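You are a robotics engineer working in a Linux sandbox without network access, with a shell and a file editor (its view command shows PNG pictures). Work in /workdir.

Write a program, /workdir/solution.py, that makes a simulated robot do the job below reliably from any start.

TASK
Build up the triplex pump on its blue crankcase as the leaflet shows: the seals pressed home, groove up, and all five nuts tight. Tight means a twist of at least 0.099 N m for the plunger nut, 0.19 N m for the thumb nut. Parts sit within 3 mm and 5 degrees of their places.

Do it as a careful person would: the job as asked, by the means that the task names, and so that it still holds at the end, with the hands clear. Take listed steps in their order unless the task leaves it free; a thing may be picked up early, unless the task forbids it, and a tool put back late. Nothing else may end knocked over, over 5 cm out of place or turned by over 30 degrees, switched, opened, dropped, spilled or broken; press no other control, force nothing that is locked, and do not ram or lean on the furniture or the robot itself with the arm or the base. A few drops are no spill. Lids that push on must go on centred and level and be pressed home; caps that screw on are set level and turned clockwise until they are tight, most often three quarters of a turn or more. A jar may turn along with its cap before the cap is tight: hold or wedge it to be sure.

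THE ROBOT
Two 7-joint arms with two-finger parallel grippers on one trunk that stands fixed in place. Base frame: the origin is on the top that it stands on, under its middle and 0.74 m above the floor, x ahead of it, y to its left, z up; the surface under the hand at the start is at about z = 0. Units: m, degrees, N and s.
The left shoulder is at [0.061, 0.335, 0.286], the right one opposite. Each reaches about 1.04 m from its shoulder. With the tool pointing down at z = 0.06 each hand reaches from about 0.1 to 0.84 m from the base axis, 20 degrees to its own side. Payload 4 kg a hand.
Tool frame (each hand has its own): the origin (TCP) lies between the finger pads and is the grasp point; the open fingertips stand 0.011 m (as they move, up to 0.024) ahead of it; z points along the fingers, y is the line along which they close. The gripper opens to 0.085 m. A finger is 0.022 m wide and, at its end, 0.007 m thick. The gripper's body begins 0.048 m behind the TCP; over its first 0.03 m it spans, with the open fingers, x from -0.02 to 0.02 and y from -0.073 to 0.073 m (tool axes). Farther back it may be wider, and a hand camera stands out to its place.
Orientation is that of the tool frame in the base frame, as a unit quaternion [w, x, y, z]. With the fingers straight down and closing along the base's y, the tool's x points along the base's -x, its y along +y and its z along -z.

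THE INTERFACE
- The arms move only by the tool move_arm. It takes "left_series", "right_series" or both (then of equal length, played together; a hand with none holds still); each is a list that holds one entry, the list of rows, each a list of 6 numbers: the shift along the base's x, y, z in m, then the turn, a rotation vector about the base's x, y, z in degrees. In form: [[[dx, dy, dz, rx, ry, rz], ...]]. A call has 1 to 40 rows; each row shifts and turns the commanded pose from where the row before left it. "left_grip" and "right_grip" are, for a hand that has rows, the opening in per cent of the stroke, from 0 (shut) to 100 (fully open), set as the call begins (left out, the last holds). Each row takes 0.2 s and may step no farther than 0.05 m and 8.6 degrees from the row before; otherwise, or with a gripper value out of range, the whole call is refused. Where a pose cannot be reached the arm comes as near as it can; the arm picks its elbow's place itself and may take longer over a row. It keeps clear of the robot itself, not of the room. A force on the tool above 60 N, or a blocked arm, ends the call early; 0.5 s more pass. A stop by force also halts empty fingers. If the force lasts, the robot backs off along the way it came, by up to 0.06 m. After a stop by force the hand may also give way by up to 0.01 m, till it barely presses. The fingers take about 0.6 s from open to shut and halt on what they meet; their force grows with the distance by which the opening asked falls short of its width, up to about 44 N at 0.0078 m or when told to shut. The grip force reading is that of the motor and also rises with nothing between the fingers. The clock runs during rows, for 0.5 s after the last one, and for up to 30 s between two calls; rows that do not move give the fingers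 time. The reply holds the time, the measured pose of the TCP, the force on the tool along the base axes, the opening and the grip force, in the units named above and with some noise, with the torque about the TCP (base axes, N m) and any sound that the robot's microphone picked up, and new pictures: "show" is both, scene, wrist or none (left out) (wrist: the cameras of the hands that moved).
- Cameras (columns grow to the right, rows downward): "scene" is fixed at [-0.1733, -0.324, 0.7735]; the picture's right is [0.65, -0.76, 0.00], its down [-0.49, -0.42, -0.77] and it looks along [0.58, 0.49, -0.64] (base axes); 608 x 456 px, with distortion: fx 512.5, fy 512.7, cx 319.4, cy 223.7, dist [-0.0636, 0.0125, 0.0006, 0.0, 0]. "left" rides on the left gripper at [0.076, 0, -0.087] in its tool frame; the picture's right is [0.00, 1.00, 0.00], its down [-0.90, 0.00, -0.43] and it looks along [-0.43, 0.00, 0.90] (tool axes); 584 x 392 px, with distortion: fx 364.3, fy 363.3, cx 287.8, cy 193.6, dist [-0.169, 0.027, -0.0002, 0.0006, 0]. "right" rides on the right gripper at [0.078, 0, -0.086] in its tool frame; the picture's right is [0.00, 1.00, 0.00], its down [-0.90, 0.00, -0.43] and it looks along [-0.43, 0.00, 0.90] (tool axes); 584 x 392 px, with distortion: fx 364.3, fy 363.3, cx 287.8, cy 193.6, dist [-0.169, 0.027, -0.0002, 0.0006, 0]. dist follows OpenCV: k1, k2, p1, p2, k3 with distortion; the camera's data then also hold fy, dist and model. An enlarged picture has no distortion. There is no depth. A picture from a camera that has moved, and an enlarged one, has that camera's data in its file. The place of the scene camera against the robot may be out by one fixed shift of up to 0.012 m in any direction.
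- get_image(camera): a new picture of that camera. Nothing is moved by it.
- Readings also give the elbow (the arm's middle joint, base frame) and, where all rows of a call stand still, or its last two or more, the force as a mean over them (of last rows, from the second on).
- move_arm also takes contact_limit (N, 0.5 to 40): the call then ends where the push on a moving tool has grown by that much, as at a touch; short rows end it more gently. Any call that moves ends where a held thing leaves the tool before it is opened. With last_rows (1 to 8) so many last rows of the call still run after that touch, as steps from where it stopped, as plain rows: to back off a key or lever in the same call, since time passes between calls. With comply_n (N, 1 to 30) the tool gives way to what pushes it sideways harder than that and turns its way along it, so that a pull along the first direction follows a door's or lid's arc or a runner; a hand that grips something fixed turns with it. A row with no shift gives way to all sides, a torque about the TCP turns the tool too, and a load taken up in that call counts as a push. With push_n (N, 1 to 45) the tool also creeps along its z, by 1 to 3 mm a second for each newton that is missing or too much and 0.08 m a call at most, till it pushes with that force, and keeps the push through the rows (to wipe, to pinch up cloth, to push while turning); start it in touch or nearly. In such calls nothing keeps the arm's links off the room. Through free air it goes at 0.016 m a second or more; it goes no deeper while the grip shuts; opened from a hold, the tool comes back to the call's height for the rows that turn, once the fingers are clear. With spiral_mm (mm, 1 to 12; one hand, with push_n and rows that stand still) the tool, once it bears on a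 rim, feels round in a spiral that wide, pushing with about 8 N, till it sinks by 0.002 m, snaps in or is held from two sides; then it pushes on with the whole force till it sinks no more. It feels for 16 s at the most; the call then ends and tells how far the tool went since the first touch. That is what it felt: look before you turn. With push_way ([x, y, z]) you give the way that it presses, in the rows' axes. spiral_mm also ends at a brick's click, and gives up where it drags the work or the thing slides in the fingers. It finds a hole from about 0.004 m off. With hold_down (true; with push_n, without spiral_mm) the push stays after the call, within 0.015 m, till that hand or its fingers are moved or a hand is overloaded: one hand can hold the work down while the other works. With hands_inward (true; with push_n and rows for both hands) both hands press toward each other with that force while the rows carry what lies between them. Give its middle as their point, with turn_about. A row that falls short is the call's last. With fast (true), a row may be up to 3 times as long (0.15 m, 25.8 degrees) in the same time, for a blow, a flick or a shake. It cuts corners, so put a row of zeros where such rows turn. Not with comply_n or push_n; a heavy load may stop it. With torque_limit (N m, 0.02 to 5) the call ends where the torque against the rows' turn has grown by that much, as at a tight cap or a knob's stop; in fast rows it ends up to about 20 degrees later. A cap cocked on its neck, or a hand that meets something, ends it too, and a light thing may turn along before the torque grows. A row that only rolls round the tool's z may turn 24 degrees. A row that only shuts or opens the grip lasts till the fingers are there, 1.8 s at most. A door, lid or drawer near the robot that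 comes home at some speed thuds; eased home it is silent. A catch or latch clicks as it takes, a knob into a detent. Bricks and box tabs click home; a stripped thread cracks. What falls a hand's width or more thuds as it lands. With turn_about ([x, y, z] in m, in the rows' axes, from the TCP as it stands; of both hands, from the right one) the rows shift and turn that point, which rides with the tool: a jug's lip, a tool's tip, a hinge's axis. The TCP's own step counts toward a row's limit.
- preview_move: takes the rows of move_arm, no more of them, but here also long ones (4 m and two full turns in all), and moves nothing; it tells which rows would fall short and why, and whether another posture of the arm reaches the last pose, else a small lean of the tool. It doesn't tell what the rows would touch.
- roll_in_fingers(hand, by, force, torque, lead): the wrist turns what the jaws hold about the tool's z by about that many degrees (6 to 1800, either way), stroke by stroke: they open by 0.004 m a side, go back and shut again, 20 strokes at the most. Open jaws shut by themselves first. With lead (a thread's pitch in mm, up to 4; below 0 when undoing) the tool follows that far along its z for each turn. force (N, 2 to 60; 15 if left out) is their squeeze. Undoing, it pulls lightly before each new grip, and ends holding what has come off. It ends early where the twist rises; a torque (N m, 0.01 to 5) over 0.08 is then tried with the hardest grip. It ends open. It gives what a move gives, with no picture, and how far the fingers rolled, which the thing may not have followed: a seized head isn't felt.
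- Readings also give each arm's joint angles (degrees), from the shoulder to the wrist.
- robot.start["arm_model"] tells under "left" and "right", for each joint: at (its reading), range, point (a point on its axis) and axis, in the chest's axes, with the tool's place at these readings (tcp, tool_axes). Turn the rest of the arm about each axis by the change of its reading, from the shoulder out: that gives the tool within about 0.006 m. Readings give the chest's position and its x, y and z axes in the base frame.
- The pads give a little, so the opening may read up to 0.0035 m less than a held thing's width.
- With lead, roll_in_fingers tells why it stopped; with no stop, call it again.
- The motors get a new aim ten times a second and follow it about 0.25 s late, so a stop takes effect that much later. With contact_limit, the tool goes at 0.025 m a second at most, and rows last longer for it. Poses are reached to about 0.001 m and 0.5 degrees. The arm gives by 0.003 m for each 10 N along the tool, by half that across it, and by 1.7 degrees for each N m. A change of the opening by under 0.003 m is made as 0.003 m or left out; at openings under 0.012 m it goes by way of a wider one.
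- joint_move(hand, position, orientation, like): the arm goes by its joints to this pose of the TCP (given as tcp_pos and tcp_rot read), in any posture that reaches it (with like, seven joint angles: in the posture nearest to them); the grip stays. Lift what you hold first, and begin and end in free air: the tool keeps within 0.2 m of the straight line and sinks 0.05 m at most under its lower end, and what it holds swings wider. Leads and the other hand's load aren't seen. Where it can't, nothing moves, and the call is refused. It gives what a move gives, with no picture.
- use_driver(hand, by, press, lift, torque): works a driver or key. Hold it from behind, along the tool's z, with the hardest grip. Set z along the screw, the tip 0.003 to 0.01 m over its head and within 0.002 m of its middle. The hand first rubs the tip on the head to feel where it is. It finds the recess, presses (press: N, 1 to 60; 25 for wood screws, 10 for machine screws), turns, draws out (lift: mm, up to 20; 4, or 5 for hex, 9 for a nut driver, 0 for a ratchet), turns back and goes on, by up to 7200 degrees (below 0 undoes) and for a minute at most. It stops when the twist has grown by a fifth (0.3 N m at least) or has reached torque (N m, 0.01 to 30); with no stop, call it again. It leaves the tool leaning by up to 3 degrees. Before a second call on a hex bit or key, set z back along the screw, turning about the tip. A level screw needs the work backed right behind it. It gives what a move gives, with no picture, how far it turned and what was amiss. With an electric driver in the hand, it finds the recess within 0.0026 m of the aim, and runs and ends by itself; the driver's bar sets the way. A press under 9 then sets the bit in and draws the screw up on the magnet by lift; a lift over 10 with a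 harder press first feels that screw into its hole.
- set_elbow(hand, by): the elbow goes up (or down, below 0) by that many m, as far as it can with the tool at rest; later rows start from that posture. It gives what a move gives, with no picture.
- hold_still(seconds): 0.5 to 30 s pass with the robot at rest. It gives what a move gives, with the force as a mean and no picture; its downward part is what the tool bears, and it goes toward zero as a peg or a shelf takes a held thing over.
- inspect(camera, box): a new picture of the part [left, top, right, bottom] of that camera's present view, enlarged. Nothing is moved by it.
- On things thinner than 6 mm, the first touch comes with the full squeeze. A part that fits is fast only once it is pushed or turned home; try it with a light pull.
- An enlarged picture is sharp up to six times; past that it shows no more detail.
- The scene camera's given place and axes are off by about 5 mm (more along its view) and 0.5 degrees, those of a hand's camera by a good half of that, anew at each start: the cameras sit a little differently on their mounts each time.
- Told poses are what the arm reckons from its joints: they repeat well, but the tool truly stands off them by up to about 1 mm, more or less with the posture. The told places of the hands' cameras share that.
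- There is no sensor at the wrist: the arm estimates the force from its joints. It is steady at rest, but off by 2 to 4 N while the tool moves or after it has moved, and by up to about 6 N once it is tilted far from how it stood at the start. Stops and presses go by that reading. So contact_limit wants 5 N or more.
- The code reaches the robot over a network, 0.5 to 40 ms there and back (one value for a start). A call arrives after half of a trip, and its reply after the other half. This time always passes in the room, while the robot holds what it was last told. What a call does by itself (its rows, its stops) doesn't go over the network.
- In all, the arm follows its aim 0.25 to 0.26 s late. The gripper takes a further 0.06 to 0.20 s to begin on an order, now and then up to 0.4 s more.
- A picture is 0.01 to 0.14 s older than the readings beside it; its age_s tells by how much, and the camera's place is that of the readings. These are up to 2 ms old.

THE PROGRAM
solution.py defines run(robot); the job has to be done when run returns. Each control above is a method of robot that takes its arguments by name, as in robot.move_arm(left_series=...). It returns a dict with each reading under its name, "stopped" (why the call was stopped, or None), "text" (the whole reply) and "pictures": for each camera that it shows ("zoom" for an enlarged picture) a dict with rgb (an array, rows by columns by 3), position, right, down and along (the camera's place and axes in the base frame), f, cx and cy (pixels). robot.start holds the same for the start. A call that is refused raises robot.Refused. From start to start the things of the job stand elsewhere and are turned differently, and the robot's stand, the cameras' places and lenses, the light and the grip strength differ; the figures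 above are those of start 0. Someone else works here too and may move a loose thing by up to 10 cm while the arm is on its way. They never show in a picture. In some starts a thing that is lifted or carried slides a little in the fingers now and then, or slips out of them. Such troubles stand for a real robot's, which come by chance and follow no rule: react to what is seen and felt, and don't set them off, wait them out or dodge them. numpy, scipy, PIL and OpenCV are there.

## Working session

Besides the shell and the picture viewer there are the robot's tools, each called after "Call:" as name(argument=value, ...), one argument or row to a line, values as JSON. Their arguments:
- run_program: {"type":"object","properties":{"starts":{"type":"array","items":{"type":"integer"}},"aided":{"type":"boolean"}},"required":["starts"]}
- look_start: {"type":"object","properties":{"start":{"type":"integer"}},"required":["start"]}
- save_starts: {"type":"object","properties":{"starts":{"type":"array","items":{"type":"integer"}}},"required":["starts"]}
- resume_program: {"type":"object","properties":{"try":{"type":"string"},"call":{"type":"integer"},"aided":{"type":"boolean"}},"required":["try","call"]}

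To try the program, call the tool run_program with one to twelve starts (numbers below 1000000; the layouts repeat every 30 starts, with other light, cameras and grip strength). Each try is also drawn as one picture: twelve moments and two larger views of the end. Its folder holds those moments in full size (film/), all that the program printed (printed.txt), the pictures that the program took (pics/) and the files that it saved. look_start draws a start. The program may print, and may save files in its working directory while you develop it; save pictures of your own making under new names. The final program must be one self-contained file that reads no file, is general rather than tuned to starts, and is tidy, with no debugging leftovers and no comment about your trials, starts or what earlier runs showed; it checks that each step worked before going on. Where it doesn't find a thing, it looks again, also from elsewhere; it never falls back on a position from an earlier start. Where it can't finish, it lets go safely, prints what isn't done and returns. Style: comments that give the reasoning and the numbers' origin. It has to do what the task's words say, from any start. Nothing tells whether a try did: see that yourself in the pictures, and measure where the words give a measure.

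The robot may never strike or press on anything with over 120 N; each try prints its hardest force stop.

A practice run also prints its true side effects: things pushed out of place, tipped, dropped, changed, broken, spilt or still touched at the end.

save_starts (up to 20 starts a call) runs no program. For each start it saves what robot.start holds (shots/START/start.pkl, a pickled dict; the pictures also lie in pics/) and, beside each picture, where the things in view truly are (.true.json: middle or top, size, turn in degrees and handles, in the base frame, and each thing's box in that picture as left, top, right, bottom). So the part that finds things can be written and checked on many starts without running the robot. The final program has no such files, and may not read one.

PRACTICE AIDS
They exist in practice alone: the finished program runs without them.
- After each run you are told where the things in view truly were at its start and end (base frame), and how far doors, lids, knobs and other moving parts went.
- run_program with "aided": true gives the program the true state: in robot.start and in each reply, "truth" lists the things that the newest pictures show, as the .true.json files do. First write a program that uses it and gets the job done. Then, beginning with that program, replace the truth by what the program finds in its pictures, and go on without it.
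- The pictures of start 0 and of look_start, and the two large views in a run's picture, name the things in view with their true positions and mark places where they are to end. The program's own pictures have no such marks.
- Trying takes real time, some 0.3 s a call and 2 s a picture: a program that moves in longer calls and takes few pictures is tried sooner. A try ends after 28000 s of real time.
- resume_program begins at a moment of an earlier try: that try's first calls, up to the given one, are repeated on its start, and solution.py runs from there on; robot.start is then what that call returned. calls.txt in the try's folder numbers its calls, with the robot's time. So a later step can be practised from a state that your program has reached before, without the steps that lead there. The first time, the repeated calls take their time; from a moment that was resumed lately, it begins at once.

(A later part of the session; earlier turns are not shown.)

```bash
cd /workdir && cat src/30_case.py src/40_parts.py src/45_shape.py
```

```text
# ---------------------------------------------------------------------------------------------
# Finding the crankcase

def blueness(rgb):
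    r, g, b = cv2.GaussianBlur(rgb.astype(np.float32), (0, 0), 0.8).transpose(2, 0, 1) + 4
    return np.clip(((b - np.maximum(r, g)) / b - 0.15) / 0.15, 0, 1)


def rough_crankcase(views):
    """Best guess at the crankcase, and its score from 0 to 1. From above it shows two blue bands
    0.17 m long beside the deck; those in the leaflet's drawings are half as long. A slanting
    view shows one band only, which puts the guess off by up to 0.04 m."""
    step, best = 0.003, (0.0, None)
    xs, ys = np.arange(0.0, 0.9, step), np.arange(-0.8, 0.8, step)
    level = np.stack(np.broadcast_arrays(xs[:, None], ys[None, :], 0.04), axis=-1)
    offsets = np.stack(np.meshgrid(*[np.arange(-45, 46) * step] * 2, indexing="ij"), axis=-1)
    for view in views:
        blue = sample(blueness(view.rgb), view.project(level))
        for yaw in range(0, 180, 3):
            along, across = np.abs(offsets @ about("z", yaw)[:2, :2]).transpose(2, 0, 1)
            bands = (along < 0.088) & (across > 0.027) & (across < 0.041)
            bare = (along < 0.115) & (across < 0.07) & ((along > 0.092) | (across < 0.024))
            score = cv2.filter2D(blue, -1, ((bands - 0.7 * bare) / bands.sum()).astype(np.float32))
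            i, j = np.unravel_index(score.argmax(), score.shape)
            if score[i, j] > best[0]:
                best = (float(score[i, j]), Frame([xs[i], ys[j], 0.0], yaw))
    return best[1], best[0]


def crankcase_outline(view, case):
    eye = case.from_base(view.eye)
    edges = [rectangle(DECK_HALF, DECK_Z, 40), rectangle(PLATE_HALF, PLATE_Z, 30)]
    posts = [(x, DECK_Z, ROD_TOP) for x in ROD_XS] + [(x, BOSS_Z, STUD_TOP) for x in STUD_XS]
    for x, low, high in posts:                    # the flanks end under the thread
        edges += [flanks(eye, x, ROD_RADIUS, low + 0.002, high - 0.012, 10), circle(x, high, ROD_END_RADIUS, 12)]
    edges += [circle(x, BOSS_Z, BOSS_RADIUS, 20) for x in STUD_XS]
    return case.to_base(np.vstack(edges))


def calibrate(views, rough, doubt):
    """Finds the crankcase and the camera's mount together, from views taken all round it: a
    wrong mount would make it seem to circle as the hand turns. `doubt` is how far off the rough
    place may be. Returns both, and the share of the outline that fits."""
    def lay(view, yaw):
        outline = crankcase_outline(view, Frame(rough.p, yaw))
        return best_shift(view, outline, grid(0.0015, 0.021, 0.021), 8 * FAINTEST_EDGE)

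    def model(x):
        for view, shift in zip(views, x[10:].reshape(-1, 3)):
            view.set_mount(x[4:10])
            yield view, crankcase_outline(view, Frame(x[:3] + shift, x[3]))

    yaw = max(rough.yaw + np.arange(-4, 5), key=lambda turn: lay(views[0], turn)[1])
    expected = np.r_[rough.p, yaw, np.zeros(6 + 3 * len(views))]
    start = np.r_[expected[:10], np.ravel([lay(view, yaw)[0] for view in views])]
    # The bench is at z = 0, the mount is off by some 3 mm and 0.3 degrees, and each view has an
    # error of its own since the arm's true place differs from the told one with its posture.
    spread = np.r_[doubt, doubt, 0.0003, 3.0, [0.004] * 3, [0.005] * 3, [0.0003] * (3 * len(views))]
    x, share = fit_edges(model, start, spread, (7, 6, 5, 4, 3, 2, 1.5), expected)
    return Frame(x[:3], x[3]), x[4:10], share


def refit_crankcase(view, case):
    """The crankcase as one close view shows it. The arm's error changes with its posture, so
    the place that counts is the one seen from where the parts are put on."""
    def model(x):
        yield view, crankcase_outline(view, Frame(case.p + x[:3], case.yaw + x[3]))

    x, _ = fit_edges(model, np.zeros(4), [0.001, 0.001, 0.0002, 0.3], (4, 3, 2, 1.5))
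    return Frame(case.p + x[:3], case.yaw + x[3])


# ---------------------------------------------------------------------------------------------
# Finding the parts

# `face` is the radius of the top face and `bore` that of the opening in it. The fingertips go
# down to `tips` above the part's foot: low enough for a firm hold, and high enough to stay off
# what lies under the part once it is home. `section` lists the corners of half a cut along the
# axis, as radius and height in mm.
Kind = namedtuple("Kind", "name colour radius height face bore tips section")
PLUNGER = Kind("plunger", "pale", 0.009, 0.040, 0.009, 0.0053, 0.018, (
    (4.3, 1), (5.35, 0), (8.55, 0), (9.05, 0.6), (9.05, 39.4), (8.55, 40), (5.35, 40), (4.3, 39)))
PLUNGER_NUT = Kind("plunger nut", "pale", 0.008, 0.013, 0.0062, 0.0, 0.004, (
    (0, 10), (4.4, 10), (4.3, 1.1), (5.15, 0), (7.65, 0), (8, 0.45), (8.35, 1.95), (8.35, 10), (8.05, 11.55), (6.55, 13), (0, 13)))
RING = Kind("brass ring", "brass", 0.015, 0.010, 0.0145, 0.0105, 0.002, (
    (9.55, 1.3), (10.75, 0), (14.5, 0), (15, 0.7), (15, 9.3), (14.5, 10), (10.75, 10), (9.55, 8.7)))
SEAL = Kind("seal", "orange", 0.014, 0.009, 0.014, 0.0090, 0.002, (
    (9.3, 1.2), (10.4, 0), (13.5, 0), (14.1, 0.5), (14, 8), (13.3, 9), (11.75, 6), (10.15, 9), (9.25, 9)))
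THUMB_NUT = Kind("thumb nut", "brass", 0.013, 0.014, 0.0123, 0.0045, 0.007, (
    (4.3, 0.7), (5.15, 0), (8.5, 0), (8.8, 4), (12.6, 4), (13.3, 4.9), (13.3, 13), (12.6, 14), (4.6, 14), (4.3, 13.6)))
MANIFOLD = Kind("manifold", "brass", 0.021, 0.056, 0.019, 0.011, 0.025, ())
ROUND_KINDS = (PLUNGER, PLUNGER_NUT, RING, SEAL, THUMB_NUT)
REVERSIBLE = (PLUNGER, RING)      # their two ends are alike
EAR_RADIUS, EAR_BORE, EAR_TOP = 0.010, 0.0055, 0.0507     # the manifold's tubes for the studs
HEAD_RADIUS, HEAD_TOP = 0.018, 0.050                      # its three cylinder heads

SURE_PART, FAINTEST_PART = 0.75, 0.35     # parts in plain view score above the one, bits of other things below the other
UPRIGHT, LYING, HEADLONG = 0, 90, 180


class Part:
    """A part at rest, with `place` under its middle. `tip` is how far its top has tipped over
    toward `yaw`, and `score` how surely it was seen."""

    def __init__(self, kind, place, yaw=0.0, tip=UPRIGHT, score=1.0):
        self.kind, self.place, self.yaw, self.tip, self.score = kind, np.array(place, float), yaw, tip, score
        self.centre = self.place + up(kind.radius if tip == LYING else kind.height / 2)
        self.axes = about("z", yaw) @ about("y", tip)

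    def moved(self, shift, turn=0.0):
        return Part(self.kind, self.place + shift, self.yaw + turn, self.tip, self.score)

    def to_base(self, points):
        """From the part's own frame, whose origin is the middle of its foot."""
        return (points - up(self.kind.height / 2)) @ self.axes.T + self.centre

    def from_base(self, points):
        return (points - self.centre) @ self.axes + up(self.kind.height / 2)


def ramp(values, low, high):
    return np.clip((values - low) / (high - low), 0, 1)


class Materials:
    """How far each pixel of a view is bench, pale (steel, ceramic), brass or orange. Ratios of
    colours do not change in shadow, and taking them against the bench's own removes the cast."""

    def __init__(self, view):
        rgb = cv2.GaussianBlur(view.rgb.astype(np.float32), (0, 0), 0.8)
        red, self.light, blue = np.log(rgb + 3).transpose(2, 0, 1)
        to_red, to_blue = self.light - red, self.light - blue
        green = (to_red > 0) & (to_blue > 0) & (to_red + to_blue > 0.22) & (np.abs(to_red - to_blue) < 0.25)
        green &= ~view.hidden & (rgb[..., 1] > 40)
        for ratio in (to_red, to_blue):
            ratio -= np.median(ratio[green]) if green.any() else 0.17
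        # Polished brass that mirrors the lamp loses its colour and shows only as very bright.
        glare = ramp(rgb[..., 1] / np.percentile(rgb[..., 1], 99.9), 0.8, 0.9)
        foreign = ramp(np.hypot(to_red, to_blue), 0.06, 0.14) * ~view.hidden
        yellow = ramp(to_blue, 0.12, 0.3)
        self.foreign, self.bench = foreign, (1 - foreign) * ~view.hidden
        self.orange = foreign * ramp(-to_red, 0.42, 0.58)
        self.brass = (foreign - self.orange) * np.maximum(yellow, glare)
        self.pale = (foreign - self.orange) * (1 - yellow)


def rim(view, foot, radius, height, count):
    """Points round the silhouette of an upright cylinder: they lie on its foot on the side
    toward the camera, and on its top on the other."""
    toward = bearing(view.eye - foot)
    near, far = circle(0, 0, radius, count // 2, toward, 180), circle(0, height, radius, count // 2, toward + 180, 180)
    sides = flanks(view.eye - foot, 0, radius, 0, height, 1 + int(height / 0.012))
    return np.vstack([near, far, sides]) + foot


def match_round(view, materials, kind, foot):
    """Score (0 to 1) and best place near `foot` for a part standing there. Its top must have its
    colour, an even light and, if it has one, a hole; all round it there must be bench."""
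    shifts = grid(0.0016, 0.008, 0.008)

    def at(image, points):
        return sample(image, view.project(points + shifts[:, None]))

    inner, outer = (kind.bore + 0.0012, kind.face - 0.0012) if kind.bore else (0.002, kind.face - 0.001)
    top = foot + np.vstack([circle(0, kind.height, radius, 12)[:, 0] for radius in (inner, outer)])
    hole = foot + circle(0, kind.height, 0.6 * kind.bore, 8)[:, 0]
    around = rim(view, foot, kind.radius + 0.004, kind.height, 20)[:, 0]
    light = at(materials.light, top)
    free = at(materials.bench, around).mean(axis=1)
    score = (at(getattr(materials, kind.colour), top).mean(axis=1) * free) ** 2 * np.exp(-light.std(axis=1))
    if kind is SEAL:
        score *= 1 - 0.6 * at(materials.orange, hole).mean(axis=1)
    elif kind.bore:
        score *= ramp(light.mean(axis=1) - at(materials.light, hole).max(axis=1), -0.15, 0.3)
    else:                                         # any pale corner has a plain top: it must stand quite free
        score *= ramp(free, 0.7, 0.95) * ramp(light.mean(axis=1) - at(materials.light, around).mean(axis=1), -0.5, -0.15)
    return Part(kind, foot + shifts[score.argmax()], score=float(score.max()))


def match_manifold(view, materials, foot):
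    """As match_round, for a manifold whose middle plug is near `foot`: three brass plugs in a
    row, at each end a grey ear with a dark hole, and bench beyond those."""
    shifts, best = grid(0.002, 0.006, 0.006), Part(MANIFOLD, foot, score=0.0)
    plugs = np.array([circle(x, MANIFOLD.height, 0.007, 8)[:, 0] for x in ROD_XS])
    ears, holes, beyond = (np.array([circle(x, EAR_TOP, radius, 8, bearing([x, 0]), span)[:, 0] for x in STUD_XS])
                           for radius, span in ((0.0073, 360), (0.002, 360), (0.017, 240)))
    for yaw in range(0, 180, 2):
        def mean(image, points):
            return sample(image, view.project(Frame(foot, yaw).to_base(points) + shifts[:, None, None])).mean(axis=2)

        score = mean(materials.brass, plugs).min(axis=1)
        if score.max() > max(best.score, 0.3):
            score *= mean(materials.pale, ears).min(axis=1) * ramp(mean(materials.bench, beyond).mean(axis=1), 0.05, 0.4)
            score *= np.tanh((mean(materials.light, ears) - mean(materials.light, holes)).min(axis=1) / 0.6)
            if score.max() > best.score:
                best = Part(MANIFOLD, foot + shifts[score.argmax()], yaw, score=float(score.max()))
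    return best


def spots(image, size):
    """Pixels at the middles of blobs about `size` pixels across."""
    blobs = cv2.GaussianBlur(image, (0, 0), size / 3) - cv2.GaussianBlur(image, (0, 0), size)
    rows, columns = np.nonzero((blobs >= cv2.dilate(blobs, np.ones((7, 7)))) & (blobs > 0.08))
    return np.column_stack([columns, rows])


def find_parts(view, materials, kinds):
    """The parts of these kinds that a view shows standing on the bench; of rival readings, the best."""
    scale = view.scale(view.on_plane(view.centre, 0.01)[0])

    def feet(kind, size):
        pixels = spots(getattr(materials, kind.colour), size * scale)
        tops = view.on_plane(pixels, kind.height) if len(pixels) else np.zeros((0, 3))
        return tops[np.linalg.norm(tops - view.eye, axis=1) < 0.65] * [1, 1, 0]

    found = [match_round(view, materials, kind, foot) for kind in kinds if kind is not MANIFOLD
             for foot in feet(kind, 2.2 * kind.radius)]
    plugs = feet(MANIFOLD, 0.024) if MANIFOLD in kinds else []
    found += [match_manifold(view, materials, plug) for plug in plugs
              if np.sum(np.abs(np.linalg.norm(plugs - plug, axis=1) - 0.04) < 0.01) >= 2]
    parts = []
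    for part in sorted(found, key=lambda part: -part.score):
        top = view.project(part.place + up(part.kind.height))
        if part.score > FAINTEST_PART and all(
                np.linalg.norm(view.project(other.place + up(other.kind.height)) - top) > 0.016 * scale for other in parts):
            parts.append(part)
    return parts


def find_strays(view, materials, kind):
    """Blobs of a kind's colour and size with bench round them, whatever their shape."""
    size, colour = np.hypot(2 * kind.radius, kind.height), getattr(materials, kind.colour) * ~view.hidden
    strays = []
    for pixel in spots(colour, 0.9 * size * view.scale(view.on_plane(view.centre, 0.01)[0])):
        centre = view.on_plane(pixel, min(kind.radius, kind.height))[0]
        inner, outer = (pixel + circle(0, 0, radius * view.scale(centre), 24)[:, 0, :2]
                        for radius in (0.4 * min(kind.radius, kind.height), size / 2 + 0.004))
        bench, foreign = sample(materials.bench, outer).mean(), sample(materials.foreign, outer).mean()
        score = min(1.0, 1.5 * sample(colour, inner).mean()) * bench / (bench + 2 * foreign + 0.1)
        if np.linalg.norm(centre - view.eye) < 0.6:
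            strays.append(Part(kind, centre * [1, 1, 0], score=float(score)))
    return strays


# ---------------------------------------------------------------------------------------------
# A close look at a part

@lru_cache(maxsize=None)
def solid(kind):
    """A kind's half section as a picture of ten pixels to the mm. It is a little thinner than the
    part, so that its surface does not hide its own edges."""
    corners = np.round(10 * np.array(kind.section)).astype(np.int32) + [0, 10]
    return cv2.erode(cv2.fillPoly(np.zeros((430, 170), np.float32), [corners], 1), np.ones((5, 5)))


def seen_past(kind, points, eye):
    """Which of the points a round part leaves in sight of `eye`, all in the part's own frame."""
    rays = points[:, None] + unit(eye - points)[:, None] * np.arange(0.0004, 0.07, 0.0004)[:, None]
    cut = np.stack([np.hypot(rays[..., 0], rays[..., 1]), rays[..., 2] + 0.001], axis=-1)
    return sample(solid(kind), 1e4 * cut).max(axis=1) < 0.5


def part_outline(kind, eye):
    """The edges of a part that can be seen from `eye`, both in its own frame, about 1.5 mm apart."""
    if kind is MANIFOLD:
        return np.vstack([circle(x, HEAD_TOP, HEAD_RADIUS, 40) for x in ROD_XS]
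                         + [circle(x, EAR_TOP, radius, 30) for x in STUD_XS for radius in (EAR_RADIUS, EAR_BORE)])
    corners = np.array(kind.section) / 1000
    widest = corners[:, 0].max()
    wall = corners[corners[:, 0] > widest - 0.0002, 1]
    edges = np.vstack([circle(0, z, radius, int(4000 * radius)) for radius, z in corners if radius > 0]
                      + [flanks(eye, 0, widest, wall.min(), wall.max(), int(np.ptp(wall) / 0.0015))])
    return edges[seen_past(kind, edges[:, 0], eye)]


def blemishes(view, part):
    """How many points of a round part's flat faces lie on edges, where there should be none."""
    corners = np.array(part.kind.section).reshape(-1, 2) / 1000
    rings = [circle(0, z, radius, int(4000 * radius) + 1)[:, 0] for (r, z), (next_r, next_z) in zip(corners, corners[1:])
             if z == next_z for radius in np.arange(min(r, next_r) + 0.0007, max(r, next_r) - 0.0006, 0.0005)]
    if not rings:
        return 0.0
    points, eye = np.vstack(rings), part.from_base(view.eye)
    pixels = view.project(part.to_base(points[seen_past(part.kind, points, eye)]))
    slopes = np.stack([sample(view.soft, pixels + step) - sample(view.soft, pixels - step) for step in np.eye(2) / 2])
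    facing = ramp(abs(unit(eye)[2]), 0.3, 1.0)    # seen edge on, a face is all rim
    return float(facing * ramp(np.linalg.norm(slopes, axis=(0, 2)), FAINTEST_EDGE, 2 * FAINTEST_EDGE).sum())


# `votes` counts the points of the outline that lie on an edge, less those that do not, and
# `share` is that over their number: from -1 to 1.
Fit = namedtuple("Fit", "votes share part")


def support(view, outline):
    """Votes and share of an outline. An edge has to run the outline's way, and points count
    for less where foreshortening crowds them."""
    pixels, normals, steps, contrast = edge_profiles(view, outline, 3)
    along = normals[:, ::-1] * [1, -1]
    crossing = np.linalg.norm(sample(view.soft, pixels + along) - sample(view.soft, pixels - along), axis=-1)
    on, beside = contrast[:, np.abs(steps) <= 1].max(axis=1), contrast.min(axis=1)
    votes = 2 * ramp(on - np.maximum(beside, crossing - FAINTEST_EDGE), 0.5 * FAINTEST_EDGE, 1.5 * FAINTEST_EDGE) - 1
    weights = np.linalg.norm(np.cross(unit(outline[:, 1] - outline[:, 0]), unit(view.eye - outline[:, 0])), axis=1)
    return float(votes @ weights), float(votes @ weights / weights.sum())


def locate(view, guesses, shifts, screens=()):
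    """The best fit to an enlarged picture from some guesses at a part, which may be off by any
    of the shifts and partly behind the parts `screens`."""
    def outline_of(part):
        outline = part_outline(part.kind, part.from_base(view.eye))
        for screen in screens:
            points = screen.from_base(part.to_base(outline[:, 0]))
            outline = outline[seen_past(screen.kind, points, screen.from_base(view.eye))]
        return outline

    def laid(part, shifts, reach):
        shift, score = best_shift(view, part.to_base(outline_of(part))[::2], shifts, reach=reach)
        return score, part.moved(shift)

    def fitted(part, reaches):
        outline = outline_of(part)
        x, _ = fit_edges(lambda x: [(view, part.moved(x[:3], x[3]).to_base(outline))],
                         np.zeros(4), [0.002, 0.002, 0.0003, 5.0], reaches)
        return part.moved(x[:3], x[3])

    fits = []
    for _, part in sorted((laid(guess, shifts, 2.0) for guess in guesses), key=lambda pair: -pair[0])[:3]:
        part = fitted(laid(fitted(part, (5, 3)), shifts / 6, 1.0)[1], (3, 2, 1.5))
        votes, share = support(view, part.to_base(outline_of(part)))
        fits.append(Fit(votes, share, part))
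    return max(fits, key=lambda fit: fit.votes)


def identify(view, guess):
    """The part that an enlarged picture shows near a guess, whichever way up it is; or None. The
    way up that accounts for the most edges wins: a seal's groove, a thumb nut's collar and a
    plunger nut's hole each add some."""
    kind, place = guess.kind, guess.place * [1, 1, 0]
    ways = [[Part(kind, place, guess.yaw)]]
    if kind is not MANIFOLD:
        ways.append([Part(kind, place, guess.yaw + turn, LYING) for turn in range(0, 180, 9)])
    if kind is not MANIFOLD and kind not in REVERSIBLE:
        ways.append([Part(kind, place, 0.0, HEADLONG)])
        ways.append([Part(kind, place, guess.yaw + turn, LYING) for turn in range(180, 360, 9)])
    fits = [locate(view, guesses, grid(0.00075, 0.012, 0.012)) for guesses in ways]
    print('identify', kind.name, *[f"{p.tip}/{wrap(p.yaw):.0f}:{v - blemishes(view, p):.0f}/{v / s if s else 999:.0f}~{blemishes(view, p):.0f}" for v, s, p in fits])
    best = max(fits, key=lambda fit: fit.votes - blemishes(view, fit.part))
    return best.part.moved(up(-best.part.place[2])) if best.share > 0.2 else None
```

```bash
cd /workdir && cat src/50_space.py src/60_arm.py
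```

```text
# ---------------------------------------------------------------------------------------------
# Room for the hand

def fingertip(opening):
    """How far the fingertips stand ahead of the TCP: each finger swings on a link of 0.057 m."""
    return 0.0243 - 0.057 + np.sqrt(0.057 ** 2 - (opening / 2 - 0.0055) ** 2)


def hand_boxes(opening):
    """The hand's outline as boxes in the tool frame, with y folded to one side. Each row holds
    the least and greatest x and y and the foremost z; all boxes reach back to the wrist."""
    half, tip = opening / 2, fingertip(opening)
    return np.array([[-0.011, 0.011, half, half + 0.007, tip],            # fingertip
                     [-0.011, 0.011, half, half + 0.013, tip - 0.007],    # finger
                     [-0.018, 0.018, -1.0, half + 0.040, tip - 0.044],    # links
                     [-0.021, 0.021, -1.0, 0.074, -0.047],                # palm
                     [-0.039, 0.039, -1.0, 0.074, -0.077],                # body
                     [-0.055, 0.100, -1.0, 0.020, -0.082],                # camera and plug
                     [-0.050, 0.080, -1.0, 0.050, -0.135]])               # wrist module


def clearance(pose, boxes, points):
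    """Least distance between the hand and any of the points; zero where they touch."""
    x, y, z = ((points - pose.p) @ pose.R).T
    near = (np.abs(x) < 0.2) & (np.abs(y) < 0.2) & (z > -WRIST_TO_TCP - 0.05)
    x, y, z = x[near, None], np.abs(y[near, None]), z[near, None]
    gaps = [np.maximum(boxes[:, 0] - x, x - boxes[:, 1]), np.maximum(boxes[:, 2] - y, y - boxes[:, 3]),
            z - boxes[:, 4]]
    return float(np.sqrt(sum(np.maximum(gap, 0) ** 2 for gap in gaps).min(initial=0.01)))


def slab(xs, ys, zs, step=0.01):
    """Points that fill a box; each of xs, ys and zs is a pair of bounds."""
    ticks = [np.linspace(low, high, int(np.ceil((high - low) / step)) + 1) for low, high in (xs, ys, zs)]
    return np.stack(np.meshgrid(*ticks), axis=-1).reshape(-1, 3)


def hide_hand(view, position, axes, opening):
    """Marks the fingers and their links in a picture from the hand's own camera."""
    half, tip = opening / 2 - 0.002, fingertip(opening) + 0.002
    for side in (-1, 1):
        for width, inner, outer, front in ((0.012, 0.0, 0.015, tip), (0.019, -0.004, 0.045, tip - 0.042)):
            corners = slab((-width, width), (half + inner, half + outer), (-0.045, front))
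            view.hide(position + (corners * [1, side, 1]) @ axes.T)


def robot_points():
    """The robot's fixed parts: the column under each arm, and the trunk's foot, bracket and pole."""
    rings = [circle(0, z, 0.050 if z < 0.18 else 0.075, 24)[:, 0] + shoulder * [1, 1, 0]
             for shoulder in SHOULDERS.values() for z in np.arange(0.0, 0.37, 0.02)]
    rings += [circle(-0.16 * z, z, 0.025, 10)[:, 0] for z in np.arange(0.12, 0.8, 0.02)]
    return np.vstack([*rings, circle(0, 0.05, 0.052, 30)[:, 0], slab((-0.11, 0.07), (-0.03, 0.03), (0.115, 0.115))])


def crankcase_points(case):
    """The crankcase's plate with its bolts, its body and shaft, and its rods and studs."""
    posts = [circle(x, z, ROD_RADIUS, 6)[:, 0] for xs, top in ((ROD_XS, ROD_TOP), (STUD_XS, STUD_TOP))
             for x in xs for z in np.arange(top, DECK_Z, -0.012)]
    bolts = [circle(x, 0.012, 0.007, 8)[:, 0] + [0, y, 0] for x in (-0.11, 0.11) for y in (-0.05, 0.05)]
    return case.to_base(np.vstack([slab(*[(-half, half) for half in PLATE_HALF], (PLATE_Z, PLATE_Z), 0.006),
                                   slab((-0.093, 0.093), (-0.044, 0.044), (0.03, DECK_Z), 0.009),
                                   slab((-0.068, 0.068), (-0.053, 0.053), (0.032, 0.032), 0.009),
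                                   slab((-0.125, 0.125), (-0.012, 0.012), (0.04, 0.04), 0.006), *posts, *bolts]))


def part_points(part):
    """Points on the outside of a part."""
    kind = part.kind
    if kind is MANIFOLD:
        points = [slab((-0.06, 0.06), (-0.021, 0.021), (kind.height,) * 2, 0.006),
                  slab((-0.087, 0.087), (-0.009, 0.009), (0.02, EAR_TOP), 0.008),
                  slab((-0.05, 0.05), (-0.026, 0.026), (0.04, 0.04), 0.01)]      # the ports on its sides
    else:
        points = [circle(0, z, kind.radius, 16)[:, 0] for z in np.linspace(0, kind.height, 2 + int(kind.height / 0.015))]
    return part.to_base(np.vstack(points))


def gap(part, places):
    """How far places on the bench lie outside a part's outline."""
    x, y, _ = np.moveaxis(Frame(part.place, part.yaw).from_base(places), -1, 0)
    if part.kind is MANIFOLD:
        return np.minimum(np.hypot(np.maximum(np.abs(x) - 0.042, 0), y) - 0.024,
                          np.hypot(np.maximum(np.abs(x) - STUD_XS[1], 0), y) - EAR_RADIUS)
    if part.tip == LYING:
        return np.maximum(np.abs(x) - part.kind.height / 2, np.abs(y) - part.kind.radius)
    return np.hypot(x, y) - part.kind.radius


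class Bench:
    """What is known of the bench: where the loose parts are, and what else is in the hand's way."""

    CELL = 0.01
    FENCE = 0.36                  # the wall stands close behind the leaflet: the hand stays this side of it

    def __init__(self, case):
        self.case, self.parts, self.built, self.mistakes = case, [], [], []
        self.kinds = (*ROUND_KINDS, MANIFOLD)     # those that are still wanted
        xs, ys = np.arange(-0.7, 0.7, self.CELL), np.arange(0.45, -self.FENCE, -self.CELL)
        self.cells = case.to_base(np.stack(np.broadcast_arrays(xs[:, None], ys[None, :], 0.0), axis=-1))
        fence = case.to_base(slab((-0.9, 0.9), (-self.FENCE,) * 2, (0.0, 0.7), 0.03))
        self.fixed = np.vstack([robot_points(), crankcase_points(case), fence])
        # A cell is known once it has been seen bare, or under a thing whose shape is known.
        self.known = (np.abs(xs[:, None]) < 0.135) & (np.abs(ys[None, :]) < 0.072)
        for foot in (*SHOULDERS.values(), up(0)):
            self.known |= np.linalg.norm((self.cells - foot)[..., :2], axis=-1) < 0.065
        self.others = self.other_things()

    def observe(self, view):
        """Takes in a picture: forgets parts that are gone, adds or corrects those that it shows.
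        Returns its materials."""
        for box in (((-0.125, 0.125), (-0.064, 0.064), (0.0, 0.01)), ((-0.125, 0.125), (-0.012, 0.012), (0.0, 0.04)),
                    ((-0.092, 0.092), (-0.045, 0.045), (0.0, DECK_Z)), ((-0.09, 0.09), (-0.012, 0.012), (0.0, 0.125))):
            view.hide(self.case.to_base(slab(*box, step=0.05)))
        for part in self.built:
            view.hide(part_points(part))
        materials = Materials(view)
        self.parts = [part for part in self.parts if not self.shown_gone(part, view, materials)]
        for part in find_parts(view, materials, self.kinds):
            if self.credit(part) > FAINTEST_PART:
                self.add(part)
        bare = cv2.erode(cv2.blur(materials.bench, (3, 3)), np.ones((3, 3)))
        near = np.linalg.norm(self.cells - view.eye, axis=-1) < 0.7
        seen = ((sample(bare, view.project(self.cells)) > 0.7) & near).astype(np.uint8)
        self.known |= cv2.morphologyEx(seen, cv2.MORPH_OPEN, np.ones((2, 2))) > 0
        self.others = self.other_things()
        return materials

    def credit(self, part):
        """A sighting's score, less something for each time that a close look did not bear it out."""
        return part.score - 0.25 * sum(wrong.kind is part.kind and gap(wrong, part.place) < 0.005 for wrong in self.mistakes)

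    def of_kind(self, kind):
        return [part for part in self.parts if part.kind is kind]

    def remove(self, part):
        self.parts = [other for other in self.parts if other is not part]

    def strays(self, view, materials, kind):
        """Blobs of a kind's colour and size that no sure part accounts for, the likeliest first:
        a part that has fallen over looks like that. Other people's things do too, but the bench
        under those has never been seen bare."""
        def on_bare_ground(stray):
            under = gap(stray, self.cells) < self.CELL / 2
            return self.known[under].sum() > 0.7 * under.sum()

        for part in self.parts:
            if part.score > SURE_PART:
                view.hide(part_points(part))
        found = [stray for stray in find_strays(view, materials, kind) if self.credit(stray) > FAINTEST_PART and on_bare_ground(stray)]
        return sorted(found, key=lambda stray: -self.credit(stray))

    @staticmethod
    def shown_gone(part, view, materials):
        """Whether there is bench in place of both its body and its top; glossy flanks mirror the bench."""
        kind = part.kind
        rings = np.array([circle(0, k * kind.height, (kind.bore + kind.face) / 2, 12)[:, 0] for k in (0.7, 1.0)])
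        return sample(materials.bench, view.project(part.to_base(rings))).mean(axis=1).min() > 0.75

    def add(self, part):
        """Two parts cannot share a place. The manifold always wins, since its ears look like
        plungers. Else the better sighting does, and of two that agree in kind, the newer; but
        only a close look tells which way up a part is."""
        def outranks(new, old):
            if (new.kind is MANIFOLD) != (old.kind is MANIFOLD):
                return new.kind is MANIFOLD
            return new.score >= old.score - (0.3 if new.kind is old.kind and old.tip == UPRIGHT else 0.0)

        rivals = [old for old in self.parts if min(gap(old, part.place), gap(part, old.place)) < 0.007
                  or old.kind is part.kind is MANIFOLD]
        if all(outranks(part, old) for old in rivals):
            part.score = max([part.score] + [old.score for old in rivals if old.kind is part.kind])
            self.parts = [old for old in self.parts if old not in rivals] + [part]
            self.known |= gap(part, self.cells) < 0.016

    def other_things(self):
        """Points on top of whatever covers the cells that are not known. Small things lie flat,
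        under 0.04 m. A wide one is taken for a leaflet, whose board rises away from the robot
        twice as fast as it recedes, up to 0.27 m."""
        unknown = (~self.known).astype(np.uint8)
        wide = cv2.dilate(cv2.morphologyEx(unknown, cv2.MORPH_OPEN, np.ones((13, 13))), np.ones((3, 3))) & unknown
        depth = np.zeros(wide.shape)
        for row in range(wide.shape[1]):
            depth[:, row] = wide[:, row] * (depth[:, row - 1] + self.CELL)
        heights = np.where(wide, np.minimum(2 * depth, 0.27), 0.04 * unknown)
        return (self.cells + heights[..., None] * up(1))[heights > 0]

    def build_on(self, part):
        self.built.append(part)
        self.fixed = np.vstack([self.fixed, part_points(part)])

    def obstacles(self, but=None):
        return np.vstack([self.fixed, self.others] + [part_points(part) for part in self.parts if part is not but])


# ---------------------------------------------------------------------------------------------
# Moving an arm

ROW_SHIFT, ROW_TURN, ROWS_A_CALL = 0.045, 8.0, 40         # a little under the interface's limits
OVER_ALL = 0.31                   # TCP height that clears the leaflet, the tallest thing on the bench
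WAY_HEIGHTS = (0.13, 0.19, 0.25, OVER_ALL)
WAY_MARGIN = 0.02                 # the arm follows late, and so cuts its curves by about half of this


def arc(side, start, end):
    """Poses, about a row apart, that lead round the shoulder from one pose to another. The yaw
    goes the way that does not pass the wrist's end stop, where the camera looks outward."""
    def polar(pose):
        out = pose.p - SHOULDERS[side]
        return np.array([bearing(out), np.hypot(*out[:2]), out[2], (pose.yaw - bearing(out)) % 360, pose.lean])

    first, change = polar(start), polar(end) - polar(start)
    length = np.hypot(np.radians(change[0]) * (first[1] + max(change[1], 0)), np.hypot(*change[1:3]))
    turn = np.hypot(change[0] + change[3], change[4])
    count = int(max(length / ROW_SHIFT, turn / ROW_TURN, abs(change[0]) / ROW_TURN)) + 1
    return [Pose(SHOULDERS[side] + about("z", way) @ [radius, 0, height], way + yaw, lean)
            for way, radius, height, yaw, lean in first + np.linspace(0, 1, count + 1)[1:, None] * change]


def straight(start, end, step=ROW_SHIFT):
    yaw, lean = wrap(end.yaw - start.yaw), end.lean - start.lean
    count = int(max(np.linalg.norm(end.p - start.p) / step, np.hypot(yaw, lean) / ROW_TURN)) + 1
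    return [Pose(start.p + k * (end.p - start.p), start.yaw + k * yaw, start.lean + k * lean)
            for k in np.linspace(0, 1, count + 1)[1:]]


def route(side, start, goal, boxes, points):
    """Legs of a way between two poses that is in reach and keeps clear, or None. It goes up,
    across and down: as low as it can, and by a detour round the shoulder, with the tool upright,
    only if it must."""
    def room(pose):
        return clearance(pose, boxes, points)

    def detour(pose, radius):
        out = (pose.p - SHOULDERS[side]) * [1, 1, 0]
        return Pose(pose.p - out + radius * unit(out), pose.yaw)

    def passable(leg, margin):
        return all(in_reach(side, pose, 1.0) and room(pose) >= margin for pose in leg)

    rising, sinking = (min(WAY_MARGIN, 0.6 * room(pose)) for pose in (start, goal))
    for radius in (None, 0.34, 0.45, 0.28, 0.56):
        for height in WAY_HEIGHTS:
            first, last = (pose.at_height(max(height, pose.p[2])) for pose in (start, goal))
            stops = [first, last] if radius is None else [first, detour(first, radius), detour(last, radius), last]
            legs = [straight(start, first), *(arc(side, a, b) for a, b in zip(stops, stops[1:])), straight(last, goal)]
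            across = min(WAY_MARGIN, 0.8 * room(first), 0.8 * room(last))
            if across > 0.006 and all(map(passable, legs, [rising, *[across] * (len(legs) - 2), sinking])):
                return legs
    return None


class Arm:
    def __init__(self, robot, side):
        self.robot, self.side = robot, side
        self.mount, self.opening, self.heard = np.zeros(6), STROKE, set()
        self.take(robot.start)
        self.resume()

    def take(self, reply):
        self.reply = reply
        self.heard.update(re.findall(r"\w+", str(reply.get("heard", ""))))
        w, x, y, z = self.read("tcp_rot")
        self.p, self.R = np.array(self.read("tcp_pos")), Rotation.from_quat([x, y, z, w]).as_matrix()

    def read(self, name):
        return self.reply[f"{self.side}_{name}"]

    def resume(self):
        """Rows count from the commanded pose, which a stop or a built-in move leaves at the hand."""
        self.aim_p, self.aim_R = self.p, self.R
        self.pose = Pose.nearest_to(self.p, self.R)

    def row_to(self, pose):
        """The row that leads on to a pose; for the one it is at, a row that stands quite still."""
        if pose is self.pose:
            return [0.0] * 6
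        row = [float(v) for v in (*(pose.p - self.aim_p), *turn_between(self.aim_R, pose.R))]
        self.pose, self.aim_p, self.aim_R = pose, pose.p, pose.R
        return row

    def follow(self, poses, opening=None, **options):
        """Goes through the poses, one to a row. Returns why it stopped early, or None."""
        if opening is not None:
            self.opening = opening
            options[f"{self.side}_grip"] = float(np.clip(100 * opening / STROKE, 0, 100))
        for first in range(0, len(poses), ROWS_A_CALL):
            rows = [self.row_to(pose) for pose in poses[first:first + ROWS_A_CALL]]
            self.take(self.robot.move_arm(**{f"{self.side}_series": [rows]}, **options))
            if self.reply["stopped"]:
                self.resume()
                if "left the tool" in self.reply["stopped"]:
                    raise Trouble("the part slipped from the fingers")
                return self.reply["stopped"]
        if self.arrived():                        # a stop can leave the count 2 mm out; one reading scatters by 0.5 mm
            self.aim_p = self.pose.p + 0.3 * (self.p - self.pose.p)
        return None

    def arrived(self):
        return (np.linalg.norm(self.p - self.pose.p) < 0.004
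                and np.linalg.norm(turn_between(self.R, self.pose.R)) < 2)

    def swing(self, pose):
        """Goes by the joints, which also sets the elbow straight up; by rows if that is refused."""
        x, y, z, w = Rotation.from_matrix(pose.R).as_quat()
        try:
            self.take(self.robot.joint_move(hand=self.side, position=pose.p.tolist(), orientation=[w, x, y, z],
                                            like=posture(self.side, pose).tolist()))
            self.pose, self.aim_p, self.aim_R = pose, pose.p, pose.R
        except self.robot.Refused:
            self.follow(arc(self.side, self.pose, pose) + [pose])
        if not self.arrived():
            self.resume()
            raise Trouble(f"the {self.side} arm was held up: {self.reply['stopped']}")

    def lift_elbow(self):
        """An elbow that has swung out sideways would sweep the wall or the leaflet."""
        upright = posture(self.side, self.pose)
        if upright is not None and self.read("elbow")[2] < SHOULDERS[self.side][2] + UPPER_ARM * np.cos(np.radians(upright[1])) - 0.04:
            self.take(self.robot.set_elbow(hand=self.side, by=0.3))
            self.resume()

    def overturned(self):
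        """Whether the wrist is flipped, or turned on past its end stop with the elbow's help."""
        upright = posture(self.side, self.pose)
        return not in_reach(self.side, self.pose, 1.0) or abs(self.read("joint angles")[6] - upright[6]) > 120

    def wound_up(self):
        """Turning the tool swings the elbow sideways, while the reach is reckoned with it upright."""
        return abs(self.read("joint angles")[2]) > 55 or self.overturned()

    def rise(self, height, opening=None, step=ROW_SHIFT):
        return self.follow(straight(self.pose, self.pose.at_height(max(height, self.pose.p[2])), step), opening)

    def sink(self, pose, force, step):
        """Goes over a pose, then down to it until the tool meets that force. True if it did."""
        above = pose.at_height(self.pose.p[2])
        return bool(self.follow(straight(self.pose, above) + [above] + straight(above, pose, step), contact_limit=force))

    def set_jaws(self, opening):
        self.follow([self.pose], opening)

    def home(self, toward):
        """A pose high over the bench from which a move by the joints, which may sink, is safe."""
        out = unit((toward - SHOULDERS[self.side]) * [1, 1, 0])
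        return Pose(SHOULDERS[self.side] * [1, 1, 0] + 0.38 * out + up(0.36), bearing(-out))

    def draw_in(self):
        """Rises and comes back from wherever the hand is."""
        self.rise(0.33)
        self.follow(straight(self.pose, Pose(self.home(self.p).p, self.pose.yaw)))

    def look(self):
        view = View(self.robot.get_image(camera=self.side)["pictures"][self.side], self.mount)
        hide_hand(view, self.p, self.R, self.read("width"))
        return view

    def look_closely(self, view, point, radius):
        """An enlarged picture of the ball round a point that `view` has just shown."""
        return View(self.robot.inspect(camera=self.side, box=view.box_around(point, radius))["pictures"]["zoom"], self.mount)
```

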